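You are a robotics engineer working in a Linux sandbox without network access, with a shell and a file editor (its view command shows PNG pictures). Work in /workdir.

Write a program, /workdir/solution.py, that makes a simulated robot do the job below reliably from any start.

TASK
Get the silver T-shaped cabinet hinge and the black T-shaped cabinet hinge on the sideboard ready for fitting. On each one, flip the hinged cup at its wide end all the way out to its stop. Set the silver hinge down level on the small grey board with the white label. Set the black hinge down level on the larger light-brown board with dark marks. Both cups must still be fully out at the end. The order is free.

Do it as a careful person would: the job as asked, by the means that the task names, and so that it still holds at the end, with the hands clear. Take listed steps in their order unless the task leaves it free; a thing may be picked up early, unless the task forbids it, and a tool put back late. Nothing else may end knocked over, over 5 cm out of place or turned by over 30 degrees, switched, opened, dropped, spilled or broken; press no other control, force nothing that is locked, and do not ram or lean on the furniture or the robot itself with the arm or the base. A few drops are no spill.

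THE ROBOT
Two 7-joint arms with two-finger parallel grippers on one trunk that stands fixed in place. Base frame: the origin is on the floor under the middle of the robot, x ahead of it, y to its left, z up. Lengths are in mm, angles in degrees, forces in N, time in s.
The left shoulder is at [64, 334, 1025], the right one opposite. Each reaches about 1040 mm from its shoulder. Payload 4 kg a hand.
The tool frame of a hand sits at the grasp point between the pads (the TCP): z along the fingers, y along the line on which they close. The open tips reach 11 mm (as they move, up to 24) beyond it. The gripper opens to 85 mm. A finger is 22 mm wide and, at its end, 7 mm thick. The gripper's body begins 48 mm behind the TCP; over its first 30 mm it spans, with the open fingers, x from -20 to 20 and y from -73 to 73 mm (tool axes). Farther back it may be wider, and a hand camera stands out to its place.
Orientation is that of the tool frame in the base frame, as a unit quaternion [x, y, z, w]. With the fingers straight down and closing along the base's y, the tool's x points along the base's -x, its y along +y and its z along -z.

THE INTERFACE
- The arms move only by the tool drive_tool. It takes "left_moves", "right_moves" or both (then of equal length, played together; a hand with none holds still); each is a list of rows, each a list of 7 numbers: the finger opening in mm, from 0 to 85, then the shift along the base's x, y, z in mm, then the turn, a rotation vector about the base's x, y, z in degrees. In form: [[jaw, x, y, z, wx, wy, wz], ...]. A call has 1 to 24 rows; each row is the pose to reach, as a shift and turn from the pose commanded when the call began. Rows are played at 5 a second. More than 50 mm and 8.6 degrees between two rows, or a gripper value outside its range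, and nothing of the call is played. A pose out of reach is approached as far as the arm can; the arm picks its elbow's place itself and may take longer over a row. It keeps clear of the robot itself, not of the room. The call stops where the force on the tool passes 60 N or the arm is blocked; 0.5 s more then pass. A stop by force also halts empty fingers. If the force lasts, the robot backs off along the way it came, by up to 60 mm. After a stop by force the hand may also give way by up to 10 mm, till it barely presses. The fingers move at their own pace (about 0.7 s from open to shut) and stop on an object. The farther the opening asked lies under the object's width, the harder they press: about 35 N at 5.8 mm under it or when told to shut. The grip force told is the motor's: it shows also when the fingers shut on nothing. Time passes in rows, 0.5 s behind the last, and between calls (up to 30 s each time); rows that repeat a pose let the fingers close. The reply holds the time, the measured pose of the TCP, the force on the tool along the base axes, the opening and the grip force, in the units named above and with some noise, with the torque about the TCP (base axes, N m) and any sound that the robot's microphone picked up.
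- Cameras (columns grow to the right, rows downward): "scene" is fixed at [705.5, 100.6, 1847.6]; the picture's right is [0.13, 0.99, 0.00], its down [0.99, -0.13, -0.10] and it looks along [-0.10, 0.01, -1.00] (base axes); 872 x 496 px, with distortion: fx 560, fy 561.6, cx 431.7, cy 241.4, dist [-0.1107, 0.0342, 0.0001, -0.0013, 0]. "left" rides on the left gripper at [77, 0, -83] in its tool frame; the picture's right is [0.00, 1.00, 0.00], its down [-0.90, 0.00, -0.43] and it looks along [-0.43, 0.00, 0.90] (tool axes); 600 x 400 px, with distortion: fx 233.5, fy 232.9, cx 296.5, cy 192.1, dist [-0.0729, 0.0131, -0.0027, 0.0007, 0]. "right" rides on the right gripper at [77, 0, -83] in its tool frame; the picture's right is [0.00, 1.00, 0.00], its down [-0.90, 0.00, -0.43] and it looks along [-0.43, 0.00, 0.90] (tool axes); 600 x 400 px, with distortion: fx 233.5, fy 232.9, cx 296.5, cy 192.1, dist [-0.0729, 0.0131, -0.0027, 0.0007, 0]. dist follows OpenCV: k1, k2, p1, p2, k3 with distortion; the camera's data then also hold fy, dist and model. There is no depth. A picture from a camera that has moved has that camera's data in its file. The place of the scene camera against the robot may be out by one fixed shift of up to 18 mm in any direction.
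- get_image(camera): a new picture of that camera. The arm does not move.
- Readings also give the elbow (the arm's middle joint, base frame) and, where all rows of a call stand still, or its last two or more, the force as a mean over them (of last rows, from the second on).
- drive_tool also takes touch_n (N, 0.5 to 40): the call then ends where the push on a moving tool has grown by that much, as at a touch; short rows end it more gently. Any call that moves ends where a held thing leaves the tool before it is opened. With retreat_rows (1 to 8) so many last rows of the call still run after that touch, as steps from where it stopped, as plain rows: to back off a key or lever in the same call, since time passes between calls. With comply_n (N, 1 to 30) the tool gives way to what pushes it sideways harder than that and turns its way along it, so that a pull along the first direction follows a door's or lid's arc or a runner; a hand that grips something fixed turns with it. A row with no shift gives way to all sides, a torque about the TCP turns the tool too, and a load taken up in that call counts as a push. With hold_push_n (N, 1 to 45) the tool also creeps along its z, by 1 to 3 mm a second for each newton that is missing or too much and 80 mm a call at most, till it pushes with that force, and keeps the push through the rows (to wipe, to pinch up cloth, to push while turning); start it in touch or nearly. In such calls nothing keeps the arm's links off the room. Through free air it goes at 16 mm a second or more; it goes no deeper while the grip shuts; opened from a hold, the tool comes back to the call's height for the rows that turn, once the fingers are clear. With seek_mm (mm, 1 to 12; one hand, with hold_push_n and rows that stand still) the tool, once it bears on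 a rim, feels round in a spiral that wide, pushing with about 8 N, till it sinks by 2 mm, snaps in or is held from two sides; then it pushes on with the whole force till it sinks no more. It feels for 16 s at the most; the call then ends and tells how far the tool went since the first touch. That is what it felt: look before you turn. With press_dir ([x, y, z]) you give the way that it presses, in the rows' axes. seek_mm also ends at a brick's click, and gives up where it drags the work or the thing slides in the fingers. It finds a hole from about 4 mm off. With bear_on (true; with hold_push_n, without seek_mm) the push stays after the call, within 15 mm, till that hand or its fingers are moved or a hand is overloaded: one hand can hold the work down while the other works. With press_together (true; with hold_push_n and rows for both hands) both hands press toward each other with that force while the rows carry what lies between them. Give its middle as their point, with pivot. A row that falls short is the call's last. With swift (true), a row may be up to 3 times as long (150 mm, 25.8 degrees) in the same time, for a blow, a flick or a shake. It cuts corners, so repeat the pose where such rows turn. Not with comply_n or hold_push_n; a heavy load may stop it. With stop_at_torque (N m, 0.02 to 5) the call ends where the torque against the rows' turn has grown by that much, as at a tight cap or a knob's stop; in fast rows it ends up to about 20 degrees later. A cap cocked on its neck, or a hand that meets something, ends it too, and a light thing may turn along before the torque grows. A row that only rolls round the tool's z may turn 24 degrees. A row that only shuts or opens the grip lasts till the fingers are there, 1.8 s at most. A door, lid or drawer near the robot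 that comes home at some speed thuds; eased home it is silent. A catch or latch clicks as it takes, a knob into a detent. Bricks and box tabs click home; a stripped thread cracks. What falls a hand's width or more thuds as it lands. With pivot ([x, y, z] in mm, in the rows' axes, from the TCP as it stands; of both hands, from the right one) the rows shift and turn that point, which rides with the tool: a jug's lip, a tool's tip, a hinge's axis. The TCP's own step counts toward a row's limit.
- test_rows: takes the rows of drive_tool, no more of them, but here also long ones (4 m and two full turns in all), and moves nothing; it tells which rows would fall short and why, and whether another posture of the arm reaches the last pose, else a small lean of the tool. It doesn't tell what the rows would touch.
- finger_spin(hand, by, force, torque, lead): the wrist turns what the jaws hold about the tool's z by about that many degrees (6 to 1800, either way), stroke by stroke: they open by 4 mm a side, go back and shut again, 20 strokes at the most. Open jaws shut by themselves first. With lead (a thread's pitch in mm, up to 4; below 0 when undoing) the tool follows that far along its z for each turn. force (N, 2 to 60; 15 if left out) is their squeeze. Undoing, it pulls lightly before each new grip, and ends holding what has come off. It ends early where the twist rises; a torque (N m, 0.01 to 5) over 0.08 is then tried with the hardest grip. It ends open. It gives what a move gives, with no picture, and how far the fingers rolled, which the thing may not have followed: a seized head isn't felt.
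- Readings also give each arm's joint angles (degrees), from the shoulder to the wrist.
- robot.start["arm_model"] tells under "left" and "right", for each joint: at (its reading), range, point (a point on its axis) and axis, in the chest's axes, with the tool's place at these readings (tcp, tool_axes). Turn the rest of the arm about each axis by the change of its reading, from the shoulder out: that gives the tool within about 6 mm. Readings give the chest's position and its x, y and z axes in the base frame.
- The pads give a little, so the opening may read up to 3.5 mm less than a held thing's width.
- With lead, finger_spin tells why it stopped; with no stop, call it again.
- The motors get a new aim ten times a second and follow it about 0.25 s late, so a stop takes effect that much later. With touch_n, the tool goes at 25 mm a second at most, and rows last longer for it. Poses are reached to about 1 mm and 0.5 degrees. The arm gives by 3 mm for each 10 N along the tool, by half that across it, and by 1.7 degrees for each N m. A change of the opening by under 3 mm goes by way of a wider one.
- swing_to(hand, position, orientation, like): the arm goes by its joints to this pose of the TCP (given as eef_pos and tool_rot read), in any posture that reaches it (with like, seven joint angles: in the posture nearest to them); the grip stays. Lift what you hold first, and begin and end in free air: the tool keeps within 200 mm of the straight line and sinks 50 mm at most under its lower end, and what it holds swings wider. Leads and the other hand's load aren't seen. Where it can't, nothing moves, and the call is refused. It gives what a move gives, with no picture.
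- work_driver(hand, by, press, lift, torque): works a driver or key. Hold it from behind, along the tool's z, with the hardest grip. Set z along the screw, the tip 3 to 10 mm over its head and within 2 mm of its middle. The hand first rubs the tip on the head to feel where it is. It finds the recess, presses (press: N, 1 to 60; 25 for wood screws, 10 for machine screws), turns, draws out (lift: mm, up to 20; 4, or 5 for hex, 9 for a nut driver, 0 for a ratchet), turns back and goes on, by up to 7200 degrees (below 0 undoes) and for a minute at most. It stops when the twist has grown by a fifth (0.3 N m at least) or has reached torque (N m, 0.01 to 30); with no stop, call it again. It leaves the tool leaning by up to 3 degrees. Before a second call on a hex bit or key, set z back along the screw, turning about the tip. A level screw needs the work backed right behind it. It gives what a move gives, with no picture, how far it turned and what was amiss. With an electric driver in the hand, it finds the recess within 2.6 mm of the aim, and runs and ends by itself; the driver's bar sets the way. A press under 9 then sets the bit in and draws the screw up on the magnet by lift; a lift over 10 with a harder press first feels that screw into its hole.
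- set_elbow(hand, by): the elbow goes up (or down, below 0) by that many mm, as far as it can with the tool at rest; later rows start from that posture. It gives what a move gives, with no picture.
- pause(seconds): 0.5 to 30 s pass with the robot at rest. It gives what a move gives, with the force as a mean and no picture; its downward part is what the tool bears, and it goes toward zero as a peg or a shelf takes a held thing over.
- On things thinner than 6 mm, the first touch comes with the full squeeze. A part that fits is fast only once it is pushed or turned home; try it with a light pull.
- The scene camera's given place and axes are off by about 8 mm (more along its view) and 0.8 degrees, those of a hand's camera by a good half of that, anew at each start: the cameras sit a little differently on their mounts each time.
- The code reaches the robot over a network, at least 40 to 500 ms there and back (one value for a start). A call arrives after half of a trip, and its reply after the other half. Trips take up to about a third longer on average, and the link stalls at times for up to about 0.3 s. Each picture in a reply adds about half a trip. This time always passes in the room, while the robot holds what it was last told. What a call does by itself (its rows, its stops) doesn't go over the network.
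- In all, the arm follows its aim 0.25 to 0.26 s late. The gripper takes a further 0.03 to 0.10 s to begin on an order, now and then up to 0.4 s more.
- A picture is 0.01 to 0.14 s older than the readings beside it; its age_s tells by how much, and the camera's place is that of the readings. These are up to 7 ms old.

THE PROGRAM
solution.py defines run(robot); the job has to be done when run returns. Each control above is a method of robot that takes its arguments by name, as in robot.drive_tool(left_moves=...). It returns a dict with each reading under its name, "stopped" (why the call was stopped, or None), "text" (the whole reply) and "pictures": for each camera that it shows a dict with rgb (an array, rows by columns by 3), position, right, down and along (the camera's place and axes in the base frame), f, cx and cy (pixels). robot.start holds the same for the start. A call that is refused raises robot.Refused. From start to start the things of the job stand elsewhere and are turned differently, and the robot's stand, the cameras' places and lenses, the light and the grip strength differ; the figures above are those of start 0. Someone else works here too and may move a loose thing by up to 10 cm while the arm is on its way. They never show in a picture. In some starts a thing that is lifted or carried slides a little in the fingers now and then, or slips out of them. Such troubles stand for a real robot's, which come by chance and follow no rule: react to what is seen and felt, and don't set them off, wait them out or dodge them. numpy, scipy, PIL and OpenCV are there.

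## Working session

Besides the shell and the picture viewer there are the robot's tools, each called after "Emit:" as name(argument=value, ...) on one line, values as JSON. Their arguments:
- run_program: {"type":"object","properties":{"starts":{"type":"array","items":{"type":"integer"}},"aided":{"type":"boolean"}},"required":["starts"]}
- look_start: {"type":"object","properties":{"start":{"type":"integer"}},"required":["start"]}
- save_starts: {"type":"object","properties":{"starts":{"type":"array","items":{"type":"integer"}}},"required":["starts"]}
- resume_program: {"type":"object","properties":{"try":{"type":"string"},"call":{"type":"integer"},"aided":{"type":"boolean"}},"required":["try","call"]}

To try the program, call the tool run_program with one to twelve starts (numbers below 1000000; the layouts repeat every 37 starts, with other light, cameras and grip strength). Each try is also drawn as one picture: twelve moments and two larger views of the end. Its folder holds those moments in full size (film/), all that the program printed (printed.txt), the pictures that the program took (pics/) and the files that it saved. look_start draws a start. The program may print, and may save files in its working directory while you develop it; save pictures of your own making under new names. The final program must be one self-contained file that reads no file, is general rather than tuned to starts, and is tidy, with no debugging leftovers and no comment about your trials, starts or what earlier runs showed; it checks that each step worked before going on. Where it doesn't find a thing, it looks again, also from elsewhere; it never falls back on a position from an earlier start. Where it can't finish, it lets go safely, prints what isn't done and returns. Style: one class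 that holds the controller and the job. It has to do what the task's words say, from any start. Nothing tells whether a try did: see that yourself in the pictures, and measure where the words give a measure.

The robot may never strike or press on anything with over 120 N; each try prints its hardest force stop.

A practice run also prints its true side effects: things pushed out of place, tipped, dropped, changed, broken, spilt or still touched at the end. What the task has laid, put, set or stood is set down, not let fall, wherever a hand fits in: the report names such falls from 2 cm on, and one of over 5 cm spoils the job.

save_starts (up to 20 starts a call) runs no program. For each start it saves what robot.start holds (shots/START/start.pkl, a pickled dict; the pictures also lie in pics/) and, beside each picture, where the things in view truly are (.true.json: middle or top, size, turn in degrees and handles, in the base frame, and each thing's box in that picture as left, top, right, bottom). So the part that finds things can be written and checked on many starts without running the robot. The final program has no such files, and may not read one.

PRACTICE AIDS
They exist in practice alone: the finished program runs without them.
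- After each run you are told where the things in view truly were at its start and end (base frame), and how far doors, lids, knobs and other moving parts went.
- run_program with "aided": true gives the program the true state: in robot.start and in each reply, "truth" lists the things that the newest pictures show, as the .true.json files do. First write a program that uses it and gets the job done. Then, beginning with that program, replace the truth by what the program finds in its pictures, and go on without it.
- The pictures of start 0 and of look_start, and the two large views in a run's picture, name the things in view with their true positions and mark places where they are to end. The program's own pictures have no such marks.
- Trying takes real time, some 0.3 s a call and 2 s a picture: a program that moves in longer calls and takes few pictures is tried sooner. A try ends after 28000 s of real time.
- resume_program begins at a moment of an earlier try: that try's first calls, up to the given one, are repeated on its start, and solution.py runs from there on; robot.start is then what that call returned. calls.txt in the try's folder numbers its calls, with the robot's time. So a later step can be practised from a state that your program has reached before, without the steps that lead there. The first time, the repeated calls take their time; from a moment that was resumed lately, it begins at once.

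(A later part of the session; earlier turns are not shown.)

View /workdir/v.png

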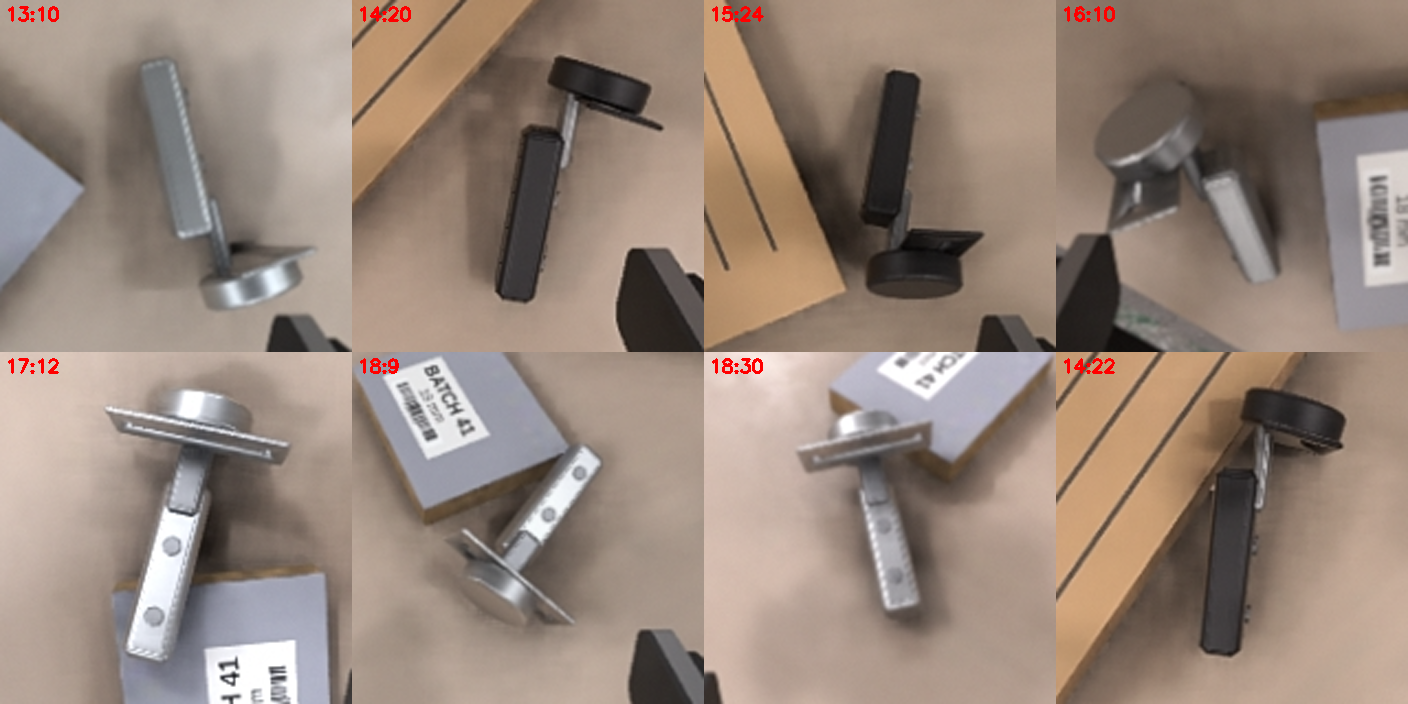

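```bash
cd /workdir && wc -l main.py && sed -n 1,420p main.py
```

```text
1194 main.py
"""Flip the cups of two cabinet hinges out to their stops and set each hinge on its board.

The scene camera finds the things roughly. The hand cameras, calibrated on their own fingers,
measure them by fitting their outlines. A cup is flipped by gripping the ends of its flange and
turning it about its pivot in strokes, while the sideboard holds up the tail of the bar. The hinge
is then carried low by its bar and set down by touch. Each step is checked by a new look.

Lengths are in mm and angles in degrees. A pose is a 4 x 4 matrix. The state of a thing is
(x, y, z, yaw, pitch, roll, cup angle); its origin lies under its middle, and the x axis of a
hinge runs from the cup to the tail.
"""
from functools import cache
from itertools import product
from types import SimpleNamespace

import cv2
import numpy as np
from scipy.optimize import least_squares, linprog
from scipy.spatial.transform import Rotation

SIDES = {"left": 1, "right": -1}
BOARD_OF = {"silver hinge": "grey board", "black hinge": "brown board"}
BOARD_SIZE = {"grey board": (100, 80, 18), "brown board": (200, 140, 20)}
THINGS = (*BOARD_SIZE, *BOARD_OF)
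USUAL_TOP = 920.0  # first guess at the height of a sideboard, measured before anything is touched
CLUTTER_HEIGHT = 45.0  # assumed for whatever else lies on it

PIVOT = np.array([-31.0, 0.0, 14.0])
FLANGE_MIDDLE = np.array([-43.0, 0.0, 13.0])
BAR_ENDS = np.array([[-20.0, 0.0, 0.0], [46.0, 0.0, 0.0]])
CUP_WALL = np.array([(-40 + 17 * np.cos(angle), 17 * np.sin(angle), z)
                     for angle in np.radians(np.arange(0, 360, 22.5)) for z in (1, 11.3)])
WEIGHT_AT = -7.0  # along the hinge
CUP_STOP, OVERTURN, LONGEST_STROKE = 100.0, 15.0, 40.0
FLANGE_WIDTH, BAR_WIDTH = 62.0, 17.0

WIDE, FLANGE_GAP = 85.0, 75.0  # finger openings
TIP_CLEARANCE = 3.0
FAR, NEAR, HOVER = 170.0, 90.0, 55.0  # heights for swings, close looks and the last descent
CARRY_HEIGHT, CARRY_CLEARANCE = 30.0, 17.0
CAMERA_MOUNT = np.array([77.0, 0.0, -83.0])
# Edges of the open gripper that its camera sees against the background, in the tool frame: one
# half, in order along the outline.
GRIPPER_EDGES = np.array([
    [[11.0, 48.9, 1.5], [11.0, 48.9, 6.3]],
    [[11.0, 48.3, 7.4], [11.0, 42.5, 7.4]],
    [[4.0, 42.5, 10.7], [-6.0, 42.5, 10.7]],
    [[-10.3, 42.5, 0.0], [-10.3, 42.5, -24.0]],
    [[9.4, 15.0, -48.0], [9.4, 8.5, -48.0]],
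    [[9.0, 6.8, -48.0], [5.9, 1.0, -48.0]],
])

MAP_CORNER, MAP_CELL, MAP_SHAPE = np.array([-100.0, -1000.0]), 2.0, (700, 1000)
JOINT_RESERVE = np.array([[6, 6], [6, 6], [6, 6], [18, 6], [6, 6], [5, 5], [7, 7]])


def first(entry):
    return entry[0]


def frame(x=0.0, y=0.0, z=0.0, yaw=0.0, pitch=0.0, roll=0.0):
    """The pose with this place and these angles; arrays give a stack of poses."""
    values = np.stack(np.broadcast_arrays(x, y, z, yaw, pitch, roll), -1).astype(float)
    flat = values.reshape(-1, 6)
    poses = np.tile(np.eye(4), (len(flat), 1, 1))
    poses[:, :3, :3] = Rotation.from_euler("ZYX", flat[:, 3:], degrees=True).as_matrix()
    poses[:, :3, 3] = flat[:, :3]
    return poses.reshape(*values.shape[:-1], 4, 4)


def moved(pose, points):
    return points @ np.swapaxes(pose[..., :3, :3], -1, -2) + pose[..., None, :3, 3]


def turn_between(one, other):
    """The rotation vector, in base axes, that turns one pose into another."""
    turn = other[..., :3, :3] @ np.swapaxes(one[..., :3, :3], -1, -2)
    return Rotation.from_matrix(turn).as_rotvec(degrees=True)


def turned(vector):
    return Rotation.from_rotvec(vector, degrees=True).as_matrix()


def wrapped(angle):
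    return (angle + 180.0) % 360.0 - 180.0


def heading(vector):
    return np.degrees(np.arctan2(vector[..., 1], vector[..., 0]))


def box(xs, ys, zs):
    return np.array(list(product(xs, ys, zs)), float)


def about_pivot(angle):
    return frame(*PIVOT, pitch=angle) @ frame(*-PIVOT)


def solids_of(name, state):
    """The convex parts of a thing, each as its corners in the base frame."""
    if name in BOARD_SIZE:
        length, width, height = BOARD_SIZE[name]
        levels = (height,) if name == "grey board" else (2, height)  # only its face is grey
        parts = [box((-length / 2, length / 2), (-width / 2, width / 2), levels)]
    else:
        flange = box((-54.8, -31.2), (-31, 31), (11.5, 13.2))
        swing = about_pivot(state[6])
        parts = [box((-19, 45), (-8, 8), (4, 13.3)), box((-36, -7), (-5.5, 5.5), (12, 16)),
                 moved(swing, CUP_WALL), moved(swing, flange)]
    pose = frame(*state[:6])
    return [moved(pose, part) for part in parts]


def underside(cup):
    """The points by which a hinge can rest on something, in its own frame."""
    flange = box((-55, -31), np.linspace(-31, 31, 17), (11.5,))
    return np.vstack([box(np.linspace(-20, 46, 34), (-8, 0, 8), (0,)),
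                      moved(about_pivot(cup), np.vstack([flange, CUP_WALL]))])


def tip_reach(gap):
    """How far the finger tips stand beyond the TCP at this opening."""
    link = 57.15
    return 24.4 - link + np.sqrt(link ** 2 - (gap / 2 - 5) ** 2)


def hand_boxes(gap):
    """Extents in the tool frame: pads, their backs and links, then body, wrist and camera."""
    half, tip = gap / 2, tip_reach(gap)
    boxes = []
    for side in (-1, 1):
        boxes += [((-11, 11), (side * half, side * (half + 7)), (tip - 38, tip)),
                  ((-9, 9), (side * (half + 7), side * (half + 13)), (tip - 38, tip - 12)),
                  ((-20, 20), (side * half * 0.4, side * max(half + 31, 52)), (-70, tip - 40))]
    return boxes + [((-22, 22), (-40, 40), (-80, -48)), ((-46, 46), (-46, 46), (-300, -80)),
                    ((40, 105), (-28, 28), (-130, -65))]


@cache
def hand_skin(gap):
    """Points all over the outside of a hand, in the tool frame."""
    points = []
    for extents in hand_boxes(gap):
        step = 6 if np.ptp(extents[1]) < 10 else 14
        ticks = [np.linspace(a, b, int(abs(b - a) / step) + 2) for a, b in extents]
        grid = box(*ticks)
        points.append(grid[(np.isclose(grid, grid[0]) | np.isclose(grid, grid[-1])).any(1)])
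    return np.vstack(points)


def gripper_solids(gap):
    """The parts of a gripper that its own camera sees: body, fingers and links."""
    half, tip = gap / 2, tip_reach(gap)
    finger = np.vstack([box((-12, 12), (half - 1, half + 8), (tip - 39, tip + 1)),
                        box((-9, 9), (half + 14,), (tip - 39, tip - 14))])
    link = np.vstack([box((-15, 15), (half + 1, half + 31), (tip - 40,)),
                      box((-20, 20), (9, 62), (-75,))])
    body = box((-12, 11), (-34, 34), (-80, -47))
    return [body, finger, link, finger * (1, -1, 1), link * (1, -1, 1)]


def astride(tilt, facing):
    """The tool across a hinge, leaning toward its tail; facing 1 has the camera on that side."""
    return frame(pitch=tilt) @ frame(yaw=90 - 90 * facing, roll=180)


def look_from(attitude, height):
    """The tool pose at a height that points at the origin."""
    return attitude @ frame(z=height / attitude[2, 2])


def way_in(base, attitude, grip):
    """The poses before a grip on the hinge at base: a swing's end, a close look, a hover."""
    near = base @ look_from(attitude, NEAR)
    far = near.copy()
    far[:3, 3] = base[:3, 3] + (-60, 0, FAR)
    return [far, near, frame(z=HOVER) @ grip]


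def bar_grip(place, tilt, facing):
    """The tool pose, in a hinge's frame, that holds its bar."""
    lean = np.sin(np.radians(tilt))
    tips = frame(place - 12 * lean, 0, TIP_CLEARANCE + 11 * abs(lean))
    return tips @ astride(tilt, facing) @ frame(z=-tip_reach(BAR_WIDTH))


def flange_grip(cup, depth, tilt, facing):
    """The tool pose, in a hinge's frame, that holds the ends of its flange."""
    middle, lean = moved(about_pivot(cup), FLANGE_MIDDLE)[0], np.radians(tilt)
    depth = min(depth, (middle[2] - TIP_CLEARANCE - 11 * abs(np.sin(lean))) / np.cos(lean))
    return frame(*middle) @ astride(tilt, facing) @ frame(z=depth - tip_reach(FLANGE_WIDTH))


def holds(cup, tilt, facing):
    """Ways to hold a hinge, best first: tool pose in its frame, width, opening and cost."""
    for lift, gap, place in product((0, 5), (42, 28), (13, 24, 34, 2)):
        cost = 42 - gap + abs(place - 13) / 3 + 6 * lift
        yield frame(z=lift) @ bar_grip(place, tilt, facing), BAR_WIDTH, gap, cost
    for depth in (10, 4):
        yield flange_grip(cup, depth, tilt, facing), FLANGE_WIDTH, FLANGE_GAP, 45 - depth


def flange_strokes(cup, tilt, facing):
    """Rows of tool poses, in a hinge's frame, that turn its cup on until the pads slip."""
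    cup = min(cup, CUP_STOP - 10)
    count = int(np.ceil((CUP_STOP + OVERTURN - cup) / LONGEST_STROKE))
    sweep, share = (CUP_STOP + OVERTURN - cup) / count, np.linspace(0, 1, 9)
    stroke = frame(z=2 * share) @ about_pivot(sweep * share)
    return np.array([stroke @ flange_grip(cup + sweep * n, 12, tilt, facing) for n in range(count)])


def rays(view, points):
    """Points of the base frame as directions of an ideal pinhole camera."""
    local = (points - view.eye) @ view.axes.T
    return local[..., :2] / np.maximum(local[..., 2:], 1.0)


def pixels(view, points):
    x, y = np.moveaxis(np.clip(rays(view, points), -2, 2), -1, 0)
    k1, k2, p1, p2, k3 = view.dist
    r = x * x + y * y
    radial = 1 + r * (k1 + r * (k2 + r * k3))
    bent = np.stack([x * radial + 2 * p1 * x * y + p2 * (r + 2 * x * x),
                     y * radial + 2 * p2 * x * y + p1 * (r + 2 * y * y)], -1)
    return bent * view.focal + view.centre


def sample(image, places):
    """Image values at a two-dimensional array of (column, row) places."""
    return cv2.remap(image, places.astype(np.float32), None, cv2.INTER_LINEAR,
                     borderMode=cv2.BORDER_REPLICATE)


def hull_order(flat):
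    return cv2.convexHull((flat * 1000).astype(np.float32), returnPoints=False).ravel()


def covered(view, points, solids):
    """Which points lie, for this camera, within the outline of one of the solids."""
    flat = rays(view, points)
    result = np.zeros(flat.shape[:-1], bool)
    for solid in solids:
        corners = rays(view, solid)
        corners = corners[hull_order(corners)]
        inward = (np.roll(corners, -1, 0) - corners) @ np.array([[0, 1], [-1, 0]])
        result |= (flat @ inward.T > (corners * inward).sum(1)).all(-1)
    return result


def in_sight(view, points, covers=()):
    places = pixels(view, points)
    inside = ((places > 3) & (places < np.array(view.tint.shape[1::-1]) - 4)).all(-1)
    return inside & ~covered(view, points, [*view.gripper, *covers])


def outline(view, solids, step):
    """Points along the joint outline of some solids, and their directions along it.

    Both are given as weights on the stacked corners, so that they follow a change of state.
    """
    corners = np.vstack(solids)
    unit, start_at, places, directions = np.eye(len(corners)), 0, [], []
    for solid in solids:
        order = start_at + hull_order(rays(view, solid))
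        order = np.append(order, order[0])
        flat = rays(view, corners[order]) * np.linalg.norm(solid[0] - view.eye)
        way = np.append(0, np.cumsum(np.linalg.norm(np.diff(flat, axis=0), axis=1)))
        index = np.interp(np.arange(step / 2, way[-1], step), way, np.arange(len(way)))
        side, share = index.astype(int), (index % 1)[:, None]
        start, end = unit[order[side]], unit[order[side + 1]]
        weights = start * (1 - share) + end * share
        free = ~covered(view, weights @ corners, [s for s in solids if s is not solid])
        places.append(weights[free])
        directions.append((end - start)[free])
        start_at += len(solid)
    return np.vstack(places), np.vstack(directions)


def outward(along):
    """Unit normals of an outline that runs clockwise in a picture."""
    return along[:, ::-1] * (1, -1) / np.maximum(np.linalg.norm(along, axis=1), 1e-9)[:, None]


def ramp(values, low, high):
    return np.clip((values - low) / (high - low), 0, 1)


def best_steps(strength, offsets):
    """Place and strength of the best edge on each search line; nearer edges are preferred."""
    best = (strength * np.exp(-0.5 * (offsets / offsets[-1]) ** 2)).argmax(1)
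    return offsets[best], strength[np.arange(len(best)), best]


class HingeJob:
    def __init__(self, robot):
        self.robot = robot
        self.reading = robot.start
        self.chains = {hand: self.read_chain(hand) for hand in SIDES}
        self.jaws = dict.fromkeys(SIDES, WIDE)
        self.parked = set()
        self.mounts = {}  # corrections of the hand cameras' mounts
        self.top = USUAL_TOP
        self.things = {}
        self.unsure = set()  # things to look for before the next step
        self.bare = self.clutter = self.inland = self.off_top = None  # maps of the sideboard
        self.scene_shift = np.zeros(3)
        self.at_stop = set()  # hinges whose cup was pressed to its stop and not disturbed since
        self.failures = set()  # ways that did not work
        self.used_spots = []

    # Kinematics

    def read_chain(self, hand):
        model = self.robot.start["arm_model"][hand]
        chest = np.eye(4)
        chest[:3, :3] = np.transpose(self.robot.start["chest axes"])
        chest[:3, 3] = self.robot.start["chest position"]
        tool = frame(*model["tcp"])
        tool[:3, :3] = Rotation.from_matrix(np.transpose(model["tool_axes"])).as_matrix()
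        axes = np.array(model["axis"]) @ chest[:3, :3].T
        points = moved(chest, np.array(model["point"]))
        return SimpleNamespace(
            at=np.array(model["at"]), range=np.array(model["range"]), tool=chest @ tool,
            axes=axes / np.linalg.norm(axes, axis=1)[:, None], points=points, shoulder=points[1],
            length=np.linalg.norm(np.diff(points[[1, 3, 5]], axis=0), axis=1).sum(),
            wrist=np.linalg.norm(points[5] - (chest @ tool)[:3, 3]))

    def forward(self, hand, joints):
        """Tool poses, joint axes and joint points for a stack of postures."""
        chain = self.chains[hand]
        carried = np.tile(np.eye(4), (len(joints), 1, 1))
        axes, points = [], []
        for axis, point, change in zip(chain.axes, chain.points, (joints - chain.at).T):
            axes.append(carried[:, :3, :3] @ axis)
            points.append(carried[:, :3, :3] @ point + carried[:, :3, 3])
            carried[:, :3, :3] = carried[:, :3, :3] @ turned(np.outer(change, axis))
            carried[:, :3, 3] = points[-1] - carried[:, :3, :3] @ point
        return carried @ chain.tool, np.stack(axes, 1), np.stack(points, 1)

    def solve(self, hand, joints, poses, rounds):
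        """Postures that reach the poses with the least motion, their errors and their elbows."""
        lever = 300.0
        for _ in range(rounds):
            tools, axes, points = self.forward(hand, joints)
            error = np.c_[poses[:, :3, 3] - tools[:, :3, 3],
                          lever * np.radians(turn_between(tools, poses))]
            rates = np.concatenate([np.cross(axes, tools[:, None, :3, 3] - points), lever * axes], 2)
            gram = np.swapaxes(rates, 1, 2) @ rates + 15.0 ** 2 * np.eye(6)
            change = np.degrees(rates @ np.linalg.solve(gram, error[..., None]))[..., 0]
            joints = joints + change / np.maximum(1, np.abs(change).max(1, keepdims=True) / 25)
        return joints, np.linalg.norm(error, axis=1), points[:, 3]

    def postures(self, hand, poses, swivel):
        """Elbow-up postures for the poses, with the elbow leaning outward by about swivel."""
        chain, side = self.chains[hand], SIDES[hand]
        wrists = poses[:, :3, 3] - chain.wrist * poses[:, :3, 2]
        joints = np.tile([0.0, 25.0, 0.0, 75.0, 0.0, 75.0, 0.0], (len(poses), 1))
        joints[:, 0] = (heading(wrists - chain.shoulder) + side * swivel) * chain.axes[0, 2]
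        joints[:, 2] = 1.3 * swivel * side * chain.axes[0, 2] * -np.sign(chain.axes[2, 2])
        tools, axes, _ = self.forward(hand, joints)
        joints[:, 6] = (turn_between(tools, poses) * axes[:, 6]).sum(1)
        return wrapped(self.solve(hand, joints, poses, 12)[0])

    def strain(self, hand, joints, paths):
        """How near the arm comes to its limits along each path; infinite where it fails."""
        limits = self.chains[hand].range + JOINT_RESERVE * (1, -1)
        room = np.full(joints.shape, np.inf)
        sound = np.ones(len(joints), bool)
        for poses in np.swapaxes(paths, 0, 1):
            joints, error, elbows = self.solve(hand, joints, poses, 4)
            room = np.minimum(room, np.minimum(joints - limits[:, 0], limits[:, 1] - joints))
            room[:, 5] = np.minimum(room[:, 5], 8 + np.abs(joints[:, 5]))  # a straight wrist
            sound &= (error < 3) & (elbows[:, 2] > self.top + 170)
        return np.where(sound & (room > 0).all(1), np.maximum(20 - room, 0).sum(1), np.inf)

    def stretch(self, hand, poses):
        """The share of the arm's length that the poses take."""
        chain = self.chains[hand]
        wrists = poses[..., :3, 3] - chain.wrist * poses[..., :3, 2]
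        return np.linalg.norm(wrists - chain.shoulder, axis=-1) / chain.length

    # Motion

    def tool(self, hand):
        pose = frame(*self.reading[hand + "_eef_pos"])
        pose[:3, :3] = Rotation.from_quat(self.reading[hand + "_tool_rot"]).as_matrix()
        return pose

    def gap(self, hand):
        return self.reading[hand + "_finger_gap"]

    def rows(self, hand, poses):
        here, rows, last = self.tool(hand), [], np.zeros(3)
        for pose in poses:
            turn = turn_between(here, pose)
            if np.linalg.norm(turn - last) > 180:
                turn *= 1 - 360 / np.linalg.norm(turn)
            rows.append([float(v) for v in (self.jaws[hand], *(pose - here)[:3, 3], *turn)])
            last = turn
        return rows

    def drive(self, hand, *poses, pace=40.0, twist=7.0, **options):
        """Move through the poses. True if the hand got to the last one with no stop."""
        steps, last = [], self.tool(hand)
        for pose in poses:
            shift, turn = (pose - last)[:3, 3], turn_between(last, pose)
            count = int(max(np.linalg.norm(shift) / pace, np.linalg.norm(turn) / twist)) + 1
            for share in np.arange(1, count + 1) / count:
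                steps.append(frame(*(last[:3, 3] + share * shift)))
                steps[-1][:3, :3] = turned(share * turn) @ last[:3, :3]
            last = pose
        for index in range(0, len(steps), 22):
            chunk = steps[index:index + 22]
            rows = {hand + "_moves": self.rows(hand, chunk)}
            self.reading = self.robot.drive_tool(**rows, **options)
            if self.reading["stopped"] or not self.is_at(hand, chunk[-1]):
                return False
        return True
```

```bash
cd /workdir && sed -n 420,820p main.py
```

```text
        return True

    def is_at(self, hand, pose):
        here = self.tool(hand)
        return (np.linalg.norm((pose - here)[:3, 3]) < 5
                and np.linalg.norm(turn_between(here, pose)) < 3)

    def set_jaw(self, hand, opening):
        self.jaws[hand] = opening
        rows = [[float(opening)] + [0.0] * 6] * 3
        self.reading = self.robot.drive_tool(**{hand + "_moves": rows})

    def grips(self, hand, width):
        return abs(self.gap(hand) - width) < 4 and self.reading[hand + "_grasp_force"] > 5

    def rise(self, hand):
        """Bring an empty hand up and inward, to where it can swing freely."""
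        for inward in (0.8, 2.0, 0.0):
            here = self.tool(hand)
            missing = self.top + FAR - here[2, 3]
            if missing < 10:
                return
            back = (self.chains[hand].shoulder - here[:3, 3])[:2]
            self.drive(hand, frame(*back * inward * missing / np.linalg.norm(back), missing) @ here)
        if self.tool(hand)[2, 3] < self.top + FAR - 30:
            raise RuntimeError(f"the {hand} hand cannot rise")

    def swing(self, hand, pose, joints):
        self.rise(hand)
        if self.gap(hand) < WIDE - 2:
            self.set_jaw(hand, WIDE)
        try:
            self.reading = self.robot.swing_to(
                hand=hand, position=pose[:3, 3].tolist(), like=joints.tolist(),
                orientation=Rotation.from_matrix(pose[:3, :3]).as_quat().tolist())
        except self.robot.Refused:
            return False
        return self.is_at(hand, pose)

    def park(self, hand):
        """Put a hand out to its own side, clear of the other arm and of the scene camera's view."""
        if hand in self.parked:
            return
        x, y, _ = self.chains[hand].shoulder
        for bearing in SIDES[hand] * np.array([80.0, 60.0, 40.0]):
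            pose = frame(x, y, self.top + 280, bearing) @ frame(330, roll=180)
            if self.swing(hand, pose, self.postures(hand, pose[None], 0)[0]):
                self.parked.add(hand)
                return
        raise RuntimeError(f"the {hand} hand cannot be moved aside")

    def take_up(self, plan):
        """Bring the plan's hand to the first pose of its path, the other hand out of the way."""
        for hand in SIDES:
            if hand != plan.hand:
                self.park(hand)
        self.parked.discard(plan.hand)
        if self.swing(plan.hand, plan.path[0], plan.joints):
            rows = {plan.hand + "_moves": self.rows(plan.hand, plan.path[1:])}
            if "fall short" not in self.robot.test_rows(**rows)["text"]:
                return True
        self.failures.add((plan.hand, plan.key))
        return False

    # Vision

    def picture(self, camera):
        """A new picture with its camera's data; its colours are lightness, warmth and green."""
        if camera in SIDES:
            self.reading = self.robot.pause(seconds=0.5)
        return self.read_view(camera, self.robot.get_image(camera=camera)["pictures"][camera])

    def read_view(self, camera, shot):
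        rgb = cv2.GaussianBlur(shot["rgb"].astype(np.float32), (0, 0), 0.6)
        mix = np.array([[1 / 3, 1 / 3, 1 / 3], [1, 0, -1], [-0.5, 1, -0.5]], np.float32)
        view = SimpleNamespace(
            eye=np.array(shot["position"]) + self.scene_shift, gripper=[], dist=shot["dist"],
            axes=np.array([shot["right"], shot["down"], shot["along"]]),
            focal=np.array([shot["f"], shot["fy"]]), centre=np.array([shot["cx"], shot["cy"]]),
            tint=np.log(rgb + 6) @ mix.T)
        if camera in SIDES:
            tool = self.tool(camera)
            view.eye, view.axes = CAMERA_MOUNT, view.axes @ tool[:3, :3]
            if camera not in self.mounts and self.gap(camera) > WIDE - 2:
                self.calibrate(camera, view)
            view = self.remounted(view, self.mounts.get(camera, np.zeros(6)))
            view.eye, view.axes = moved(tool, view.eye)[0], view.axes @ tool[:3, :3].T
            view.gripper = [moved(tool, part) for part in gripper_solids(self.gap(camera))]
        view.tint = view.tint - self.table_tint(view)
        return view

    @staticmethod
    def remounted(view, change):
        return SimpleNamespace(**{**vars(view), "eye": view.eye + change[:3],
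                                  "axes": view.axes @ turned(change[3:]).T})

    def calibrate(self, hand, view):
        """Find how a hand camera really sits, from the dark outline of its open gripper."""
        edges = np.vstack([GRIPPER_EDGES, GRIPPER_EDGES[:, ::-1] * (1, -1, 1)])
        share = np.linspace(0, 1, 6)[:, None, None]
        points = (edges[:, 0] * (1 - share) + edges[:, 1] * share).reshape(-1, 3)
        along = np.tile(edges[:, 0] - edges[:, 1], (len(share), 1))
        normals = outward(pixels(view, points + along / 100) - pixels(view, points))
        light = np.exp(view.tint[..., 0])
        light = np.minimum(light / np.percentile(light, 60), 1)
        shifts = box(*[np.arange(-12, 12.1, 1.2)] * 3)
        places = pixels(view, points - shifts[:, None])
        contrast = sample(light, places + 2.5 * normals) - sample(light, places - 2.5 * normals)
        change = np.append(shifts[contrast.mean(1).argmax()], np.zeros(3))
        spread = np.array([6, 6, 6, 0.4, 0.4, 0.4])
        for reach in (4, 2):
            offsets = np.arange(-reach, reach + 0.01, 0.1)
            places = pixels(self.remounted(view, change), points)
            lines = places[:, None] + offsets[:, None] * normals[:, None]
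            rise = (sample(light, lines + 0.8 * normals[:, None])
                    - sample(light, lines - 0.8 * normals[:, None]))
            offset, strength = best_steps(rise, offsets)
            found, weight = places + offset[:, None] * normals, strength > 0.12

            def misfit(change):
                miss = ((pixels(self.remounted(view, change), points) - found) * normals).sum(1)
                return np.append(miss * weight, 0.7 * change / spread)

            change = least_squares(misfit, change, loss="soft_l1", f_scale=0.4).x
        if np.mean(weight & (np.abs(misfit(change)[:-6]) < 0.8)) > 0.7:
            self.mounts[hand] = change

    def map_points(self, stride=1):
        cells = np.moveaxis(np.indices(MAP_SHAPE), 0, -1)[::stride, ::stride]
        points = np.dstack([MAP_CORNER + MAP_CELL * cells, np.full(cells.shape[:2], self.top)])
        return points + self.scene_shift

    def table_tint(self, view):
        """The sideboard's colour in this picture: the commonest one of light, even places."""
        points = self.map_points(4)
        wanted = in_sight(view, points)
        if self.bare is not None and (wanted & self.bare[::4, ::4]).sum() > 50:
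            wanted &= self.bare[::4, ::4]
        tints = sample(view.tint, pixels(view, points))
        grain = cv2.morphologyEx(tints[..., 0], cv2.MORPH_GRADIENT, np.ones((5, 5), np.uint8))
        tints, weight = tints[wanted], (np.exp(2 * tints[..., 0]) / (grain + 0.05) ** 2)[wanted]
        counts, bins = np.histogram(tints[:, 1], np.arange(-1, 1.5, 0.01), weights=weight)
        commonest = bins[np.convolve(counts, np.hanning(9), "same").argmax()]
        return np.median(tints[np.abs(tints[:, 1] - commonest) < 0.06], axis=0)

    def likeness(self, name, view):
        """From 0 to 1, how well each pixel's lightness and warmth against the table suit a thing."""
        light, warmth = view.tint[..., 0], view.tint[..., 1]
        if name == "brown board":
            return ramp(warmth, 0.06, 0.26)
        if name == "black hinge":
            return ramp(light + warmth, -0.45, -1.15)
        like = ramp(warmth, -0.02, -0.19) * ramp(light, -1.2, -0.8)
        if name == "silver hinge" and "grey board" in self.things:
            corners = solids_of("grey board", self.things["grey board"])[0]
            if in_sight(view, corners).any():
                face = np.zeros(light.shape, np.uint8)
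                cv2.fillConvexPoly(face, cv2.convexHull(np.int32(pixels(view, corners))), 1)
                face = cv2.dilate(face, np.ones((7, 7), np.uint8)) > 0
                blue = np.percentile(warmth[face], 20)
                if blue < -0.2:  # on the bluish board, silver is the warmer colour
                    like[face] *= ramp(warmth - blue, 0.03, 0.1)[face]
        return like

    def covers(self, name):
        """The solids of the hinges that may hide a thing or be taken for it."""
        hinges = self.things.keys() & BOARD_OF.keys() - {name}
        return [solid for hinge in hinges for solid in solids_of(hinge, self.things[hinge])]

    def search(self, name, view, guess, radius, yaws):
        """The state within a radius of the guess whose outline suits the picture best."""
        size = max(BOARD_SIZE.get(name, (100,)))
        cell = max(size / 60, 1.2 * np.linalg.norm(view.eye - guess[:3]) / view.focal[0])
        level = guess[2] + (BOARD_SIZE[name][2] if name in BOARD_SIZE else 12)
        half = int(0.7 * size / cell)
        span = half + (np.ones(2) * radius / cell).astype(int)
        grid = np.moveaxis(np.indices(2 * span + 1), 0, -1) - span
        points = np.dstack([guess[:2] + cell * grid, np.full(grid.shape[:2], level)])
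        places = pixels(view, points)
        seen = in_sight(view, points, self.covers(name)).astype(np.uint8)
        seen = cv2.erode(seen, np.ones((5, 5), np.uint8))
        steps = np.gradient(cv2.GaussianBlur(sample(self.likeness(name, view), places), (0, 0), 1.3))
        slope = np.gradient(sample(view.tint, places)[..., 0])
        slope = (slope[0] + 1j * slope[1]) ** 2
        slope = slope / (np.abs(slope) + 0.06 ** 2)
        grain = [cv2.GaussianBlur(np.float32(part), (0, 0), 1.0) for part in (slope.real, slope.imag)]
        evidence = np.float32(np.dstack([-3.5 * steps[0], -3.5 * steps[1], *grain]) * seen[..., None])
        best = (-np.inf, guess)
        outside = self.off_top[self.cells(points[half:-half, half:-half])]
        for yaw in yaws:
            state = np.array([*guess[:3], yaw, *guess[4:]])
            solids = solids_of(name, state)
            weights, directions = outline(view, solids, 1.5 * cell)
            ends = np.stack([weights, weights + directions / 100]) @ np.vstack(solids) - view.eye
            flat = view.eye[:2] + ends[..., :2] * (level - view.eye[2]) / ends[..., 2:]
            normals = -outward(flat[1] - flat[0])
            doubled = 0.6 * (normals @ (1, 1j)) ** 2
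            cells = np.clip(np.rint((flat[0] - guess[:2]) / cell).astype(int) + half, 0, 2 * half)
            stencil = np.zeros((2 * half + 1, 2 * half + 1, 4), np.float32)
            np.add.at(stencil, tuple(cells.T), np.c_[normals, doubled.real, doubled.imag])
            scores = cv2.matchTemplate(evidence, stencil, cv2.TM_CCORR) / len(cells) - outside
            peak = np.unravel_index(scores.argmax(), scores.shape)
            state[:2] += cell * (np.array(peak) + half - span)
            best = max(best, (scores[peak], state), key=first)
        return best

    def fit(self, name, view, state, spread):
        """Pull a thing's outline onto the picture's edges.

        spread tells how far each entry of the state may be out. Returns the state, the share of
        the visible outline that lies on edges, and the share of the outline that is visible.
        """
        prior, free, spread = state.copy(), np.flatnonzero(spread), np.array(spread)
        layers = np.dstack([view.tint, self.likeness(name, view)])
        pull = 0.4 if name == "silver hinge" else 1.0  # polished parts mirror what is round them
        for reach in (5, 3, 2):
            solids = solids_of(name, state)
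            corners = np.vstack(solids)
            weights, directions = outline(view, solids, 3.0)
            visible = in_sight(view, weights @ corners, self.covers(name))
            if visible.sum() < 20:
                return state, 0.0, visible.mean()
            weights, directions = weights[visible], directions[visible]
            places = pixels(view, weights @ corners)
            normals = outward(pixels(view, (weights + directions / 100) @ corners) - places)
            offsets = np.arange(-reach, reach + 0.01, 0.25)
            lines = places[:, None] + offsets[:, None] * normals[:, None]
            across, along = normals[:, None], outward(normals)[:, None]
            steps = np.mean([sample(layers, lines - across + shift * along)
                             - sample(layers, lines + across + shift * along)
                             for shift in (-2, 0, 2)], axis=0)
            shade = np.hypot(steps[..., 0], 1.5 * steps[..., 1])
            offset, strength = best_steps(pull * steps[..., 3] + np.tanh(shade / 0.4), offsets)
            found, trust = places + offset[:, None] * normals, np.clip(strength / 0.5, 0, 1)

            def misfit(values):
                state = prior.copy()
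                state[free] = values
                miss = pixels(view, weights @ np.vstack(solids_of(name, state))) - found
                return np.append((miss * normals).sum(1) * trust, (state - prior)[free] / spread[free])

            result = least_squares(misfit, state[free], loss="cauchy", f_scale=0.3 * reach, xtol=1e-5)
            state = prior.copy()
            state[free] = result.x
        on_edge = (np.abs(result.fun[:len(trust)]) < 1.3 * trust) & (strength > 0.2)
        return state, on_edge.mean(), visible.mean()

    def match(self, name, view, state):
        """How surely a thing is close to this state, and the state that fits it best there."""
        if name in BOARD_SIZE:
            state = self.fit(name, view, state, (9, 9, 0, 9, 0, 0, 0))[0]
            _, on_edge, visible = self.fit(name, view, state, (20, 20, 20, 9, 0, 0, 0))
        else:
            spread = [9, 9, 0, 9, 0, 0, 15]
            for _ in range(2):
                state, on_edge, visible = self.fit(name, view, self.settled(state), spread)
                if not 15 < state[6] < CUP_STOP:  # the cup is at one of its ends
                    state[6], spread[6] = CUP_STOP * (state[6] > 15), 0
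            bar = moved(frame(*state[:6]), box(np.linspace(-15, 40, 12), (-4, 4), (13,)))
            light = np.median(sample(view.tint, pixels(view, bar[None]))[..., 0])
            if light < -0.75 if name == "silver hinge" else light > -0.45:
                return 0.0, state
        state[3] = wrapped(state[3])
        return on_edge * (visible > 0.35), state

    def candidates(self, name, view, guess, radius):
        """The likeliest states of a thing within a radius of the guess."""
        nudges = np.array([-4, 0, 4])
        if name in BOARD_SIZE:
            rough = self.search(name, view, guess, radius, range(0, 180, 9))[1]
            score, state = self.search(name, view, rough, 15, rough[3] + nudges)
            return [state] if score > 0.2 else []
        areas, found = [(*guess[:2], self.top, radius)], []
        for board in self.things.keys() & BOARD_SIZE:
            reach = BOARD_SIZE[board][0] / 2
            if (np.abs(self.things[board] - guess)[:2] < reach + radius).all():
                areas.append((*self.things[board][:2], self.surface(board), reach))
        for *place, reach in areas:
            level = np.array([*place, 0, 0, 0, guess[6]])
            rough = self.search(name, view, level, reach, range(0, 360, 9))[1]
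            for cup in (0, 35, 70, CUP_STOP):
                state = self.settled(np.append(rough[:6], cup))
                found.append(self.search(name, view, state, 15, state[3] + nudges))
        found.sort(key=first, reverse=True)
        return [np.append(place, state[3:]) for score, state in found[:3] if score > 0.2
                for place in moved(frame(*state[:6]), box((0, -7, 7), (0,), (0,)))]

    def locate(self, name, view, guess, radius):
        """The state of a thing within a radius of the guess; None if the picture lacks it."""
        sureness, best = self.match(name, view, guess)
        sureness += 0.1  # things mostly are where they were left
        for state in self.candidates(name, view, guess, radius) if sureness < 0.95 else ():
            sureness, best = max((sureness, best), self.match(name, view, state), key=first)
        return best if sureness > 0.72 else None

    def track(self, view, focus):
        """Measure the things in focus, and any other that is no longer where it was."""
        for name in THINGS:
            state = self.things[name]
            if name not in focus:
                if np.linalg.norm(view.eye - state[:3]) > 380:
                    continue
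                _, on_edge, visible = self.fit(name, view, state, (5, 5, 0, 5, 0, 0, 0))
                if visible < 0.7 or on_edge > 0.5:
                    continue
            found = self.locate(name, view, state, 130)
            if found is None:
                self.unsure.add(name)
            else:
                self.things[name] = found
                self.unsure.discard(name)
        return not self.unsure.intersection(focus)

    # The sideboard

    def map_sideboard(self, view):
        """Map the bare top, the other things on it, and how far inside its edges places lie."""
        points = self.map_points()
        tint = cv2.GaussianBlur(sample(view.tint, pixels(view, points)), (0, 0), 1.5)
        light, warmth, green = np.moveaxis(tint, -1, 0)
        wood = (light > -0.75) & (warmth > -0.11) & (warmth < 0.2) & (np.abs(green) < 0.05)
        wood = np.uint8(wood & in_sight(view, points))
        _, labels, stats, _ = cv2.connectedComponentsWithStats(
            cv2.morphologyEx(wood, cv2.MORPH_OPEN, self.disc(24)))
        if len(stats) < 2:
            raise RuntimeError("the sideboard is not in view")
        self.bare = labels == 1 + stats[1:, cv2.CC_STAT_AREA].argmax()
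        top = np.zeros(MAP_SHAPE, np.uint8)
        self.stamp(top, points[self.bare], 1)
        self.inland = self.room(top == 0) - self.room(top > 0)
        self.off_top = (self.inland < -30) & in_sight(view, points)
        self.clutter = cv2.erode(top, self.disc(8)) & (1 - wood)

    @staticmethod
    def disc(radius):
        size = 2 * int(round(radius / MAP_CELL)) + 1
        return cv2.getStructuringElement(cv2.MORPH_ELLIPSE, (size, size))

    def cells(self, points):
        index = np.rint(((points - self.scene_shift)[..., :2] - MAP_CORNER) / MAP_CELL).astype(int)
        return tuple(np.moveaxis(np.clip(index, 0, np.array(MAP_SHAPE) - 1), -1, 0))

    def stamp(self, image, points, value):
        cv2.fillConvexPoly(image, cv2.convexHull(np.int32(np.c_[self.cells(points)[::-1]])), value)

    def heights(self, margin, without=None):
        """How high things stand over the top, each widened by a margin."""
        heights = np.float32(self.clutter) * CLUTTER_HEIGHT
        solids = [solid for name, state in self.things.items() if name != without
                  for solid in solids_of(name, state)]
        for solid in sorted(solids, key=lambda solid: solid[:, 2].max()):
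            self.stamp(heights, solid, solid[:, 2].max() - self.top)
        return cv2.dilate(heights, self.disc(margin))

    def is_clear(self, heights, poses, skin):
        points = moved(np.asarray(poses), skin)
        points = points[points[..., 2] < self.top + 70]
        return (points[:, 2] - self.top > heights[self.cells(points)] + 1.5).all()

    @staticmethod
    def room(blocked):
        """The distance from each cell to the nearest blocked one."""
        return MAP_CELL * cv2.distanceTransform(np.uint8(~blocked), cv2.DIST_L2, 5)

    def surface(self, board):
        return self.top + BOARD_SIZE[board][2]

    def margin_on(self, board, points):
        """How far points lie inside a board's outline."""
        local = moved(np.linalg.inv(frame(*self.things[board][:4])), points)
        return (np.array(BOARD_SIZE[board][:2]) / 2 - np.abs(local[..., :2])).min(-1)

    def settled(self, state):
        """A hinge's state at rest: with its weight as low as the top and the boards allow."""
        points = underside(state[6])
        floor, below = np.zeros(len(points)), moved(frame(*state[:4]), points)
        for board in self.things.keys() & BOARD_SIZE:
            floor[self.margin_on(board, below) > 2.5] = BOARD_SIZE[board][2]
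        plane = np.c_[points[:, :2], np.ones(len(points))]
        *slopes, lift = linprog((WEIGHT_AT, 0, 1), -plane, points[:, 2] - floor, bounds=(None, None)).x
        pitch, roll = np.degrees(np.arctan(slopes)) * (-1, 1)
        return np.array([*state[:2], self.top + lift, state[3], pitch, roll, state[6]])

    # Planning

    def choose(self, options, fits=lambda option: True):
        """The cheapest option that fits and whose path an arm can follow, with arm and posture."""
        if not options:
            return None
        paths, ranked = np.array([option.path for option in options]), []
        for hand, swivel in product(SIDES, (0, 35)):
            stretch = self.stretch(hand, paths).max(1)
            near = np.flatnonzero(stretch < 0.975)
            if len(near):
                joints = self.postures(hand, paths[near, 0], swivel)
                costs = (self.strain(hand, joints, paths[near]) + 8 * (hand in self.parked)
                         + 200 * np.maximum(stretch[near] - 0.9, 0)
                         + np.abs(joints - self.reading[hand + "_joint angles"]).sum(1) / 60
                         + np.maximum(-SIDES[hand] * paths[near, :, 1, 3].T, 0).max(0) / 15)
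                ranked += [(cost + options[i].cost, i, hand, posture)
                           for cost, i, posture in zip(costs, near, joints) if np.isfinite(cost)]
```

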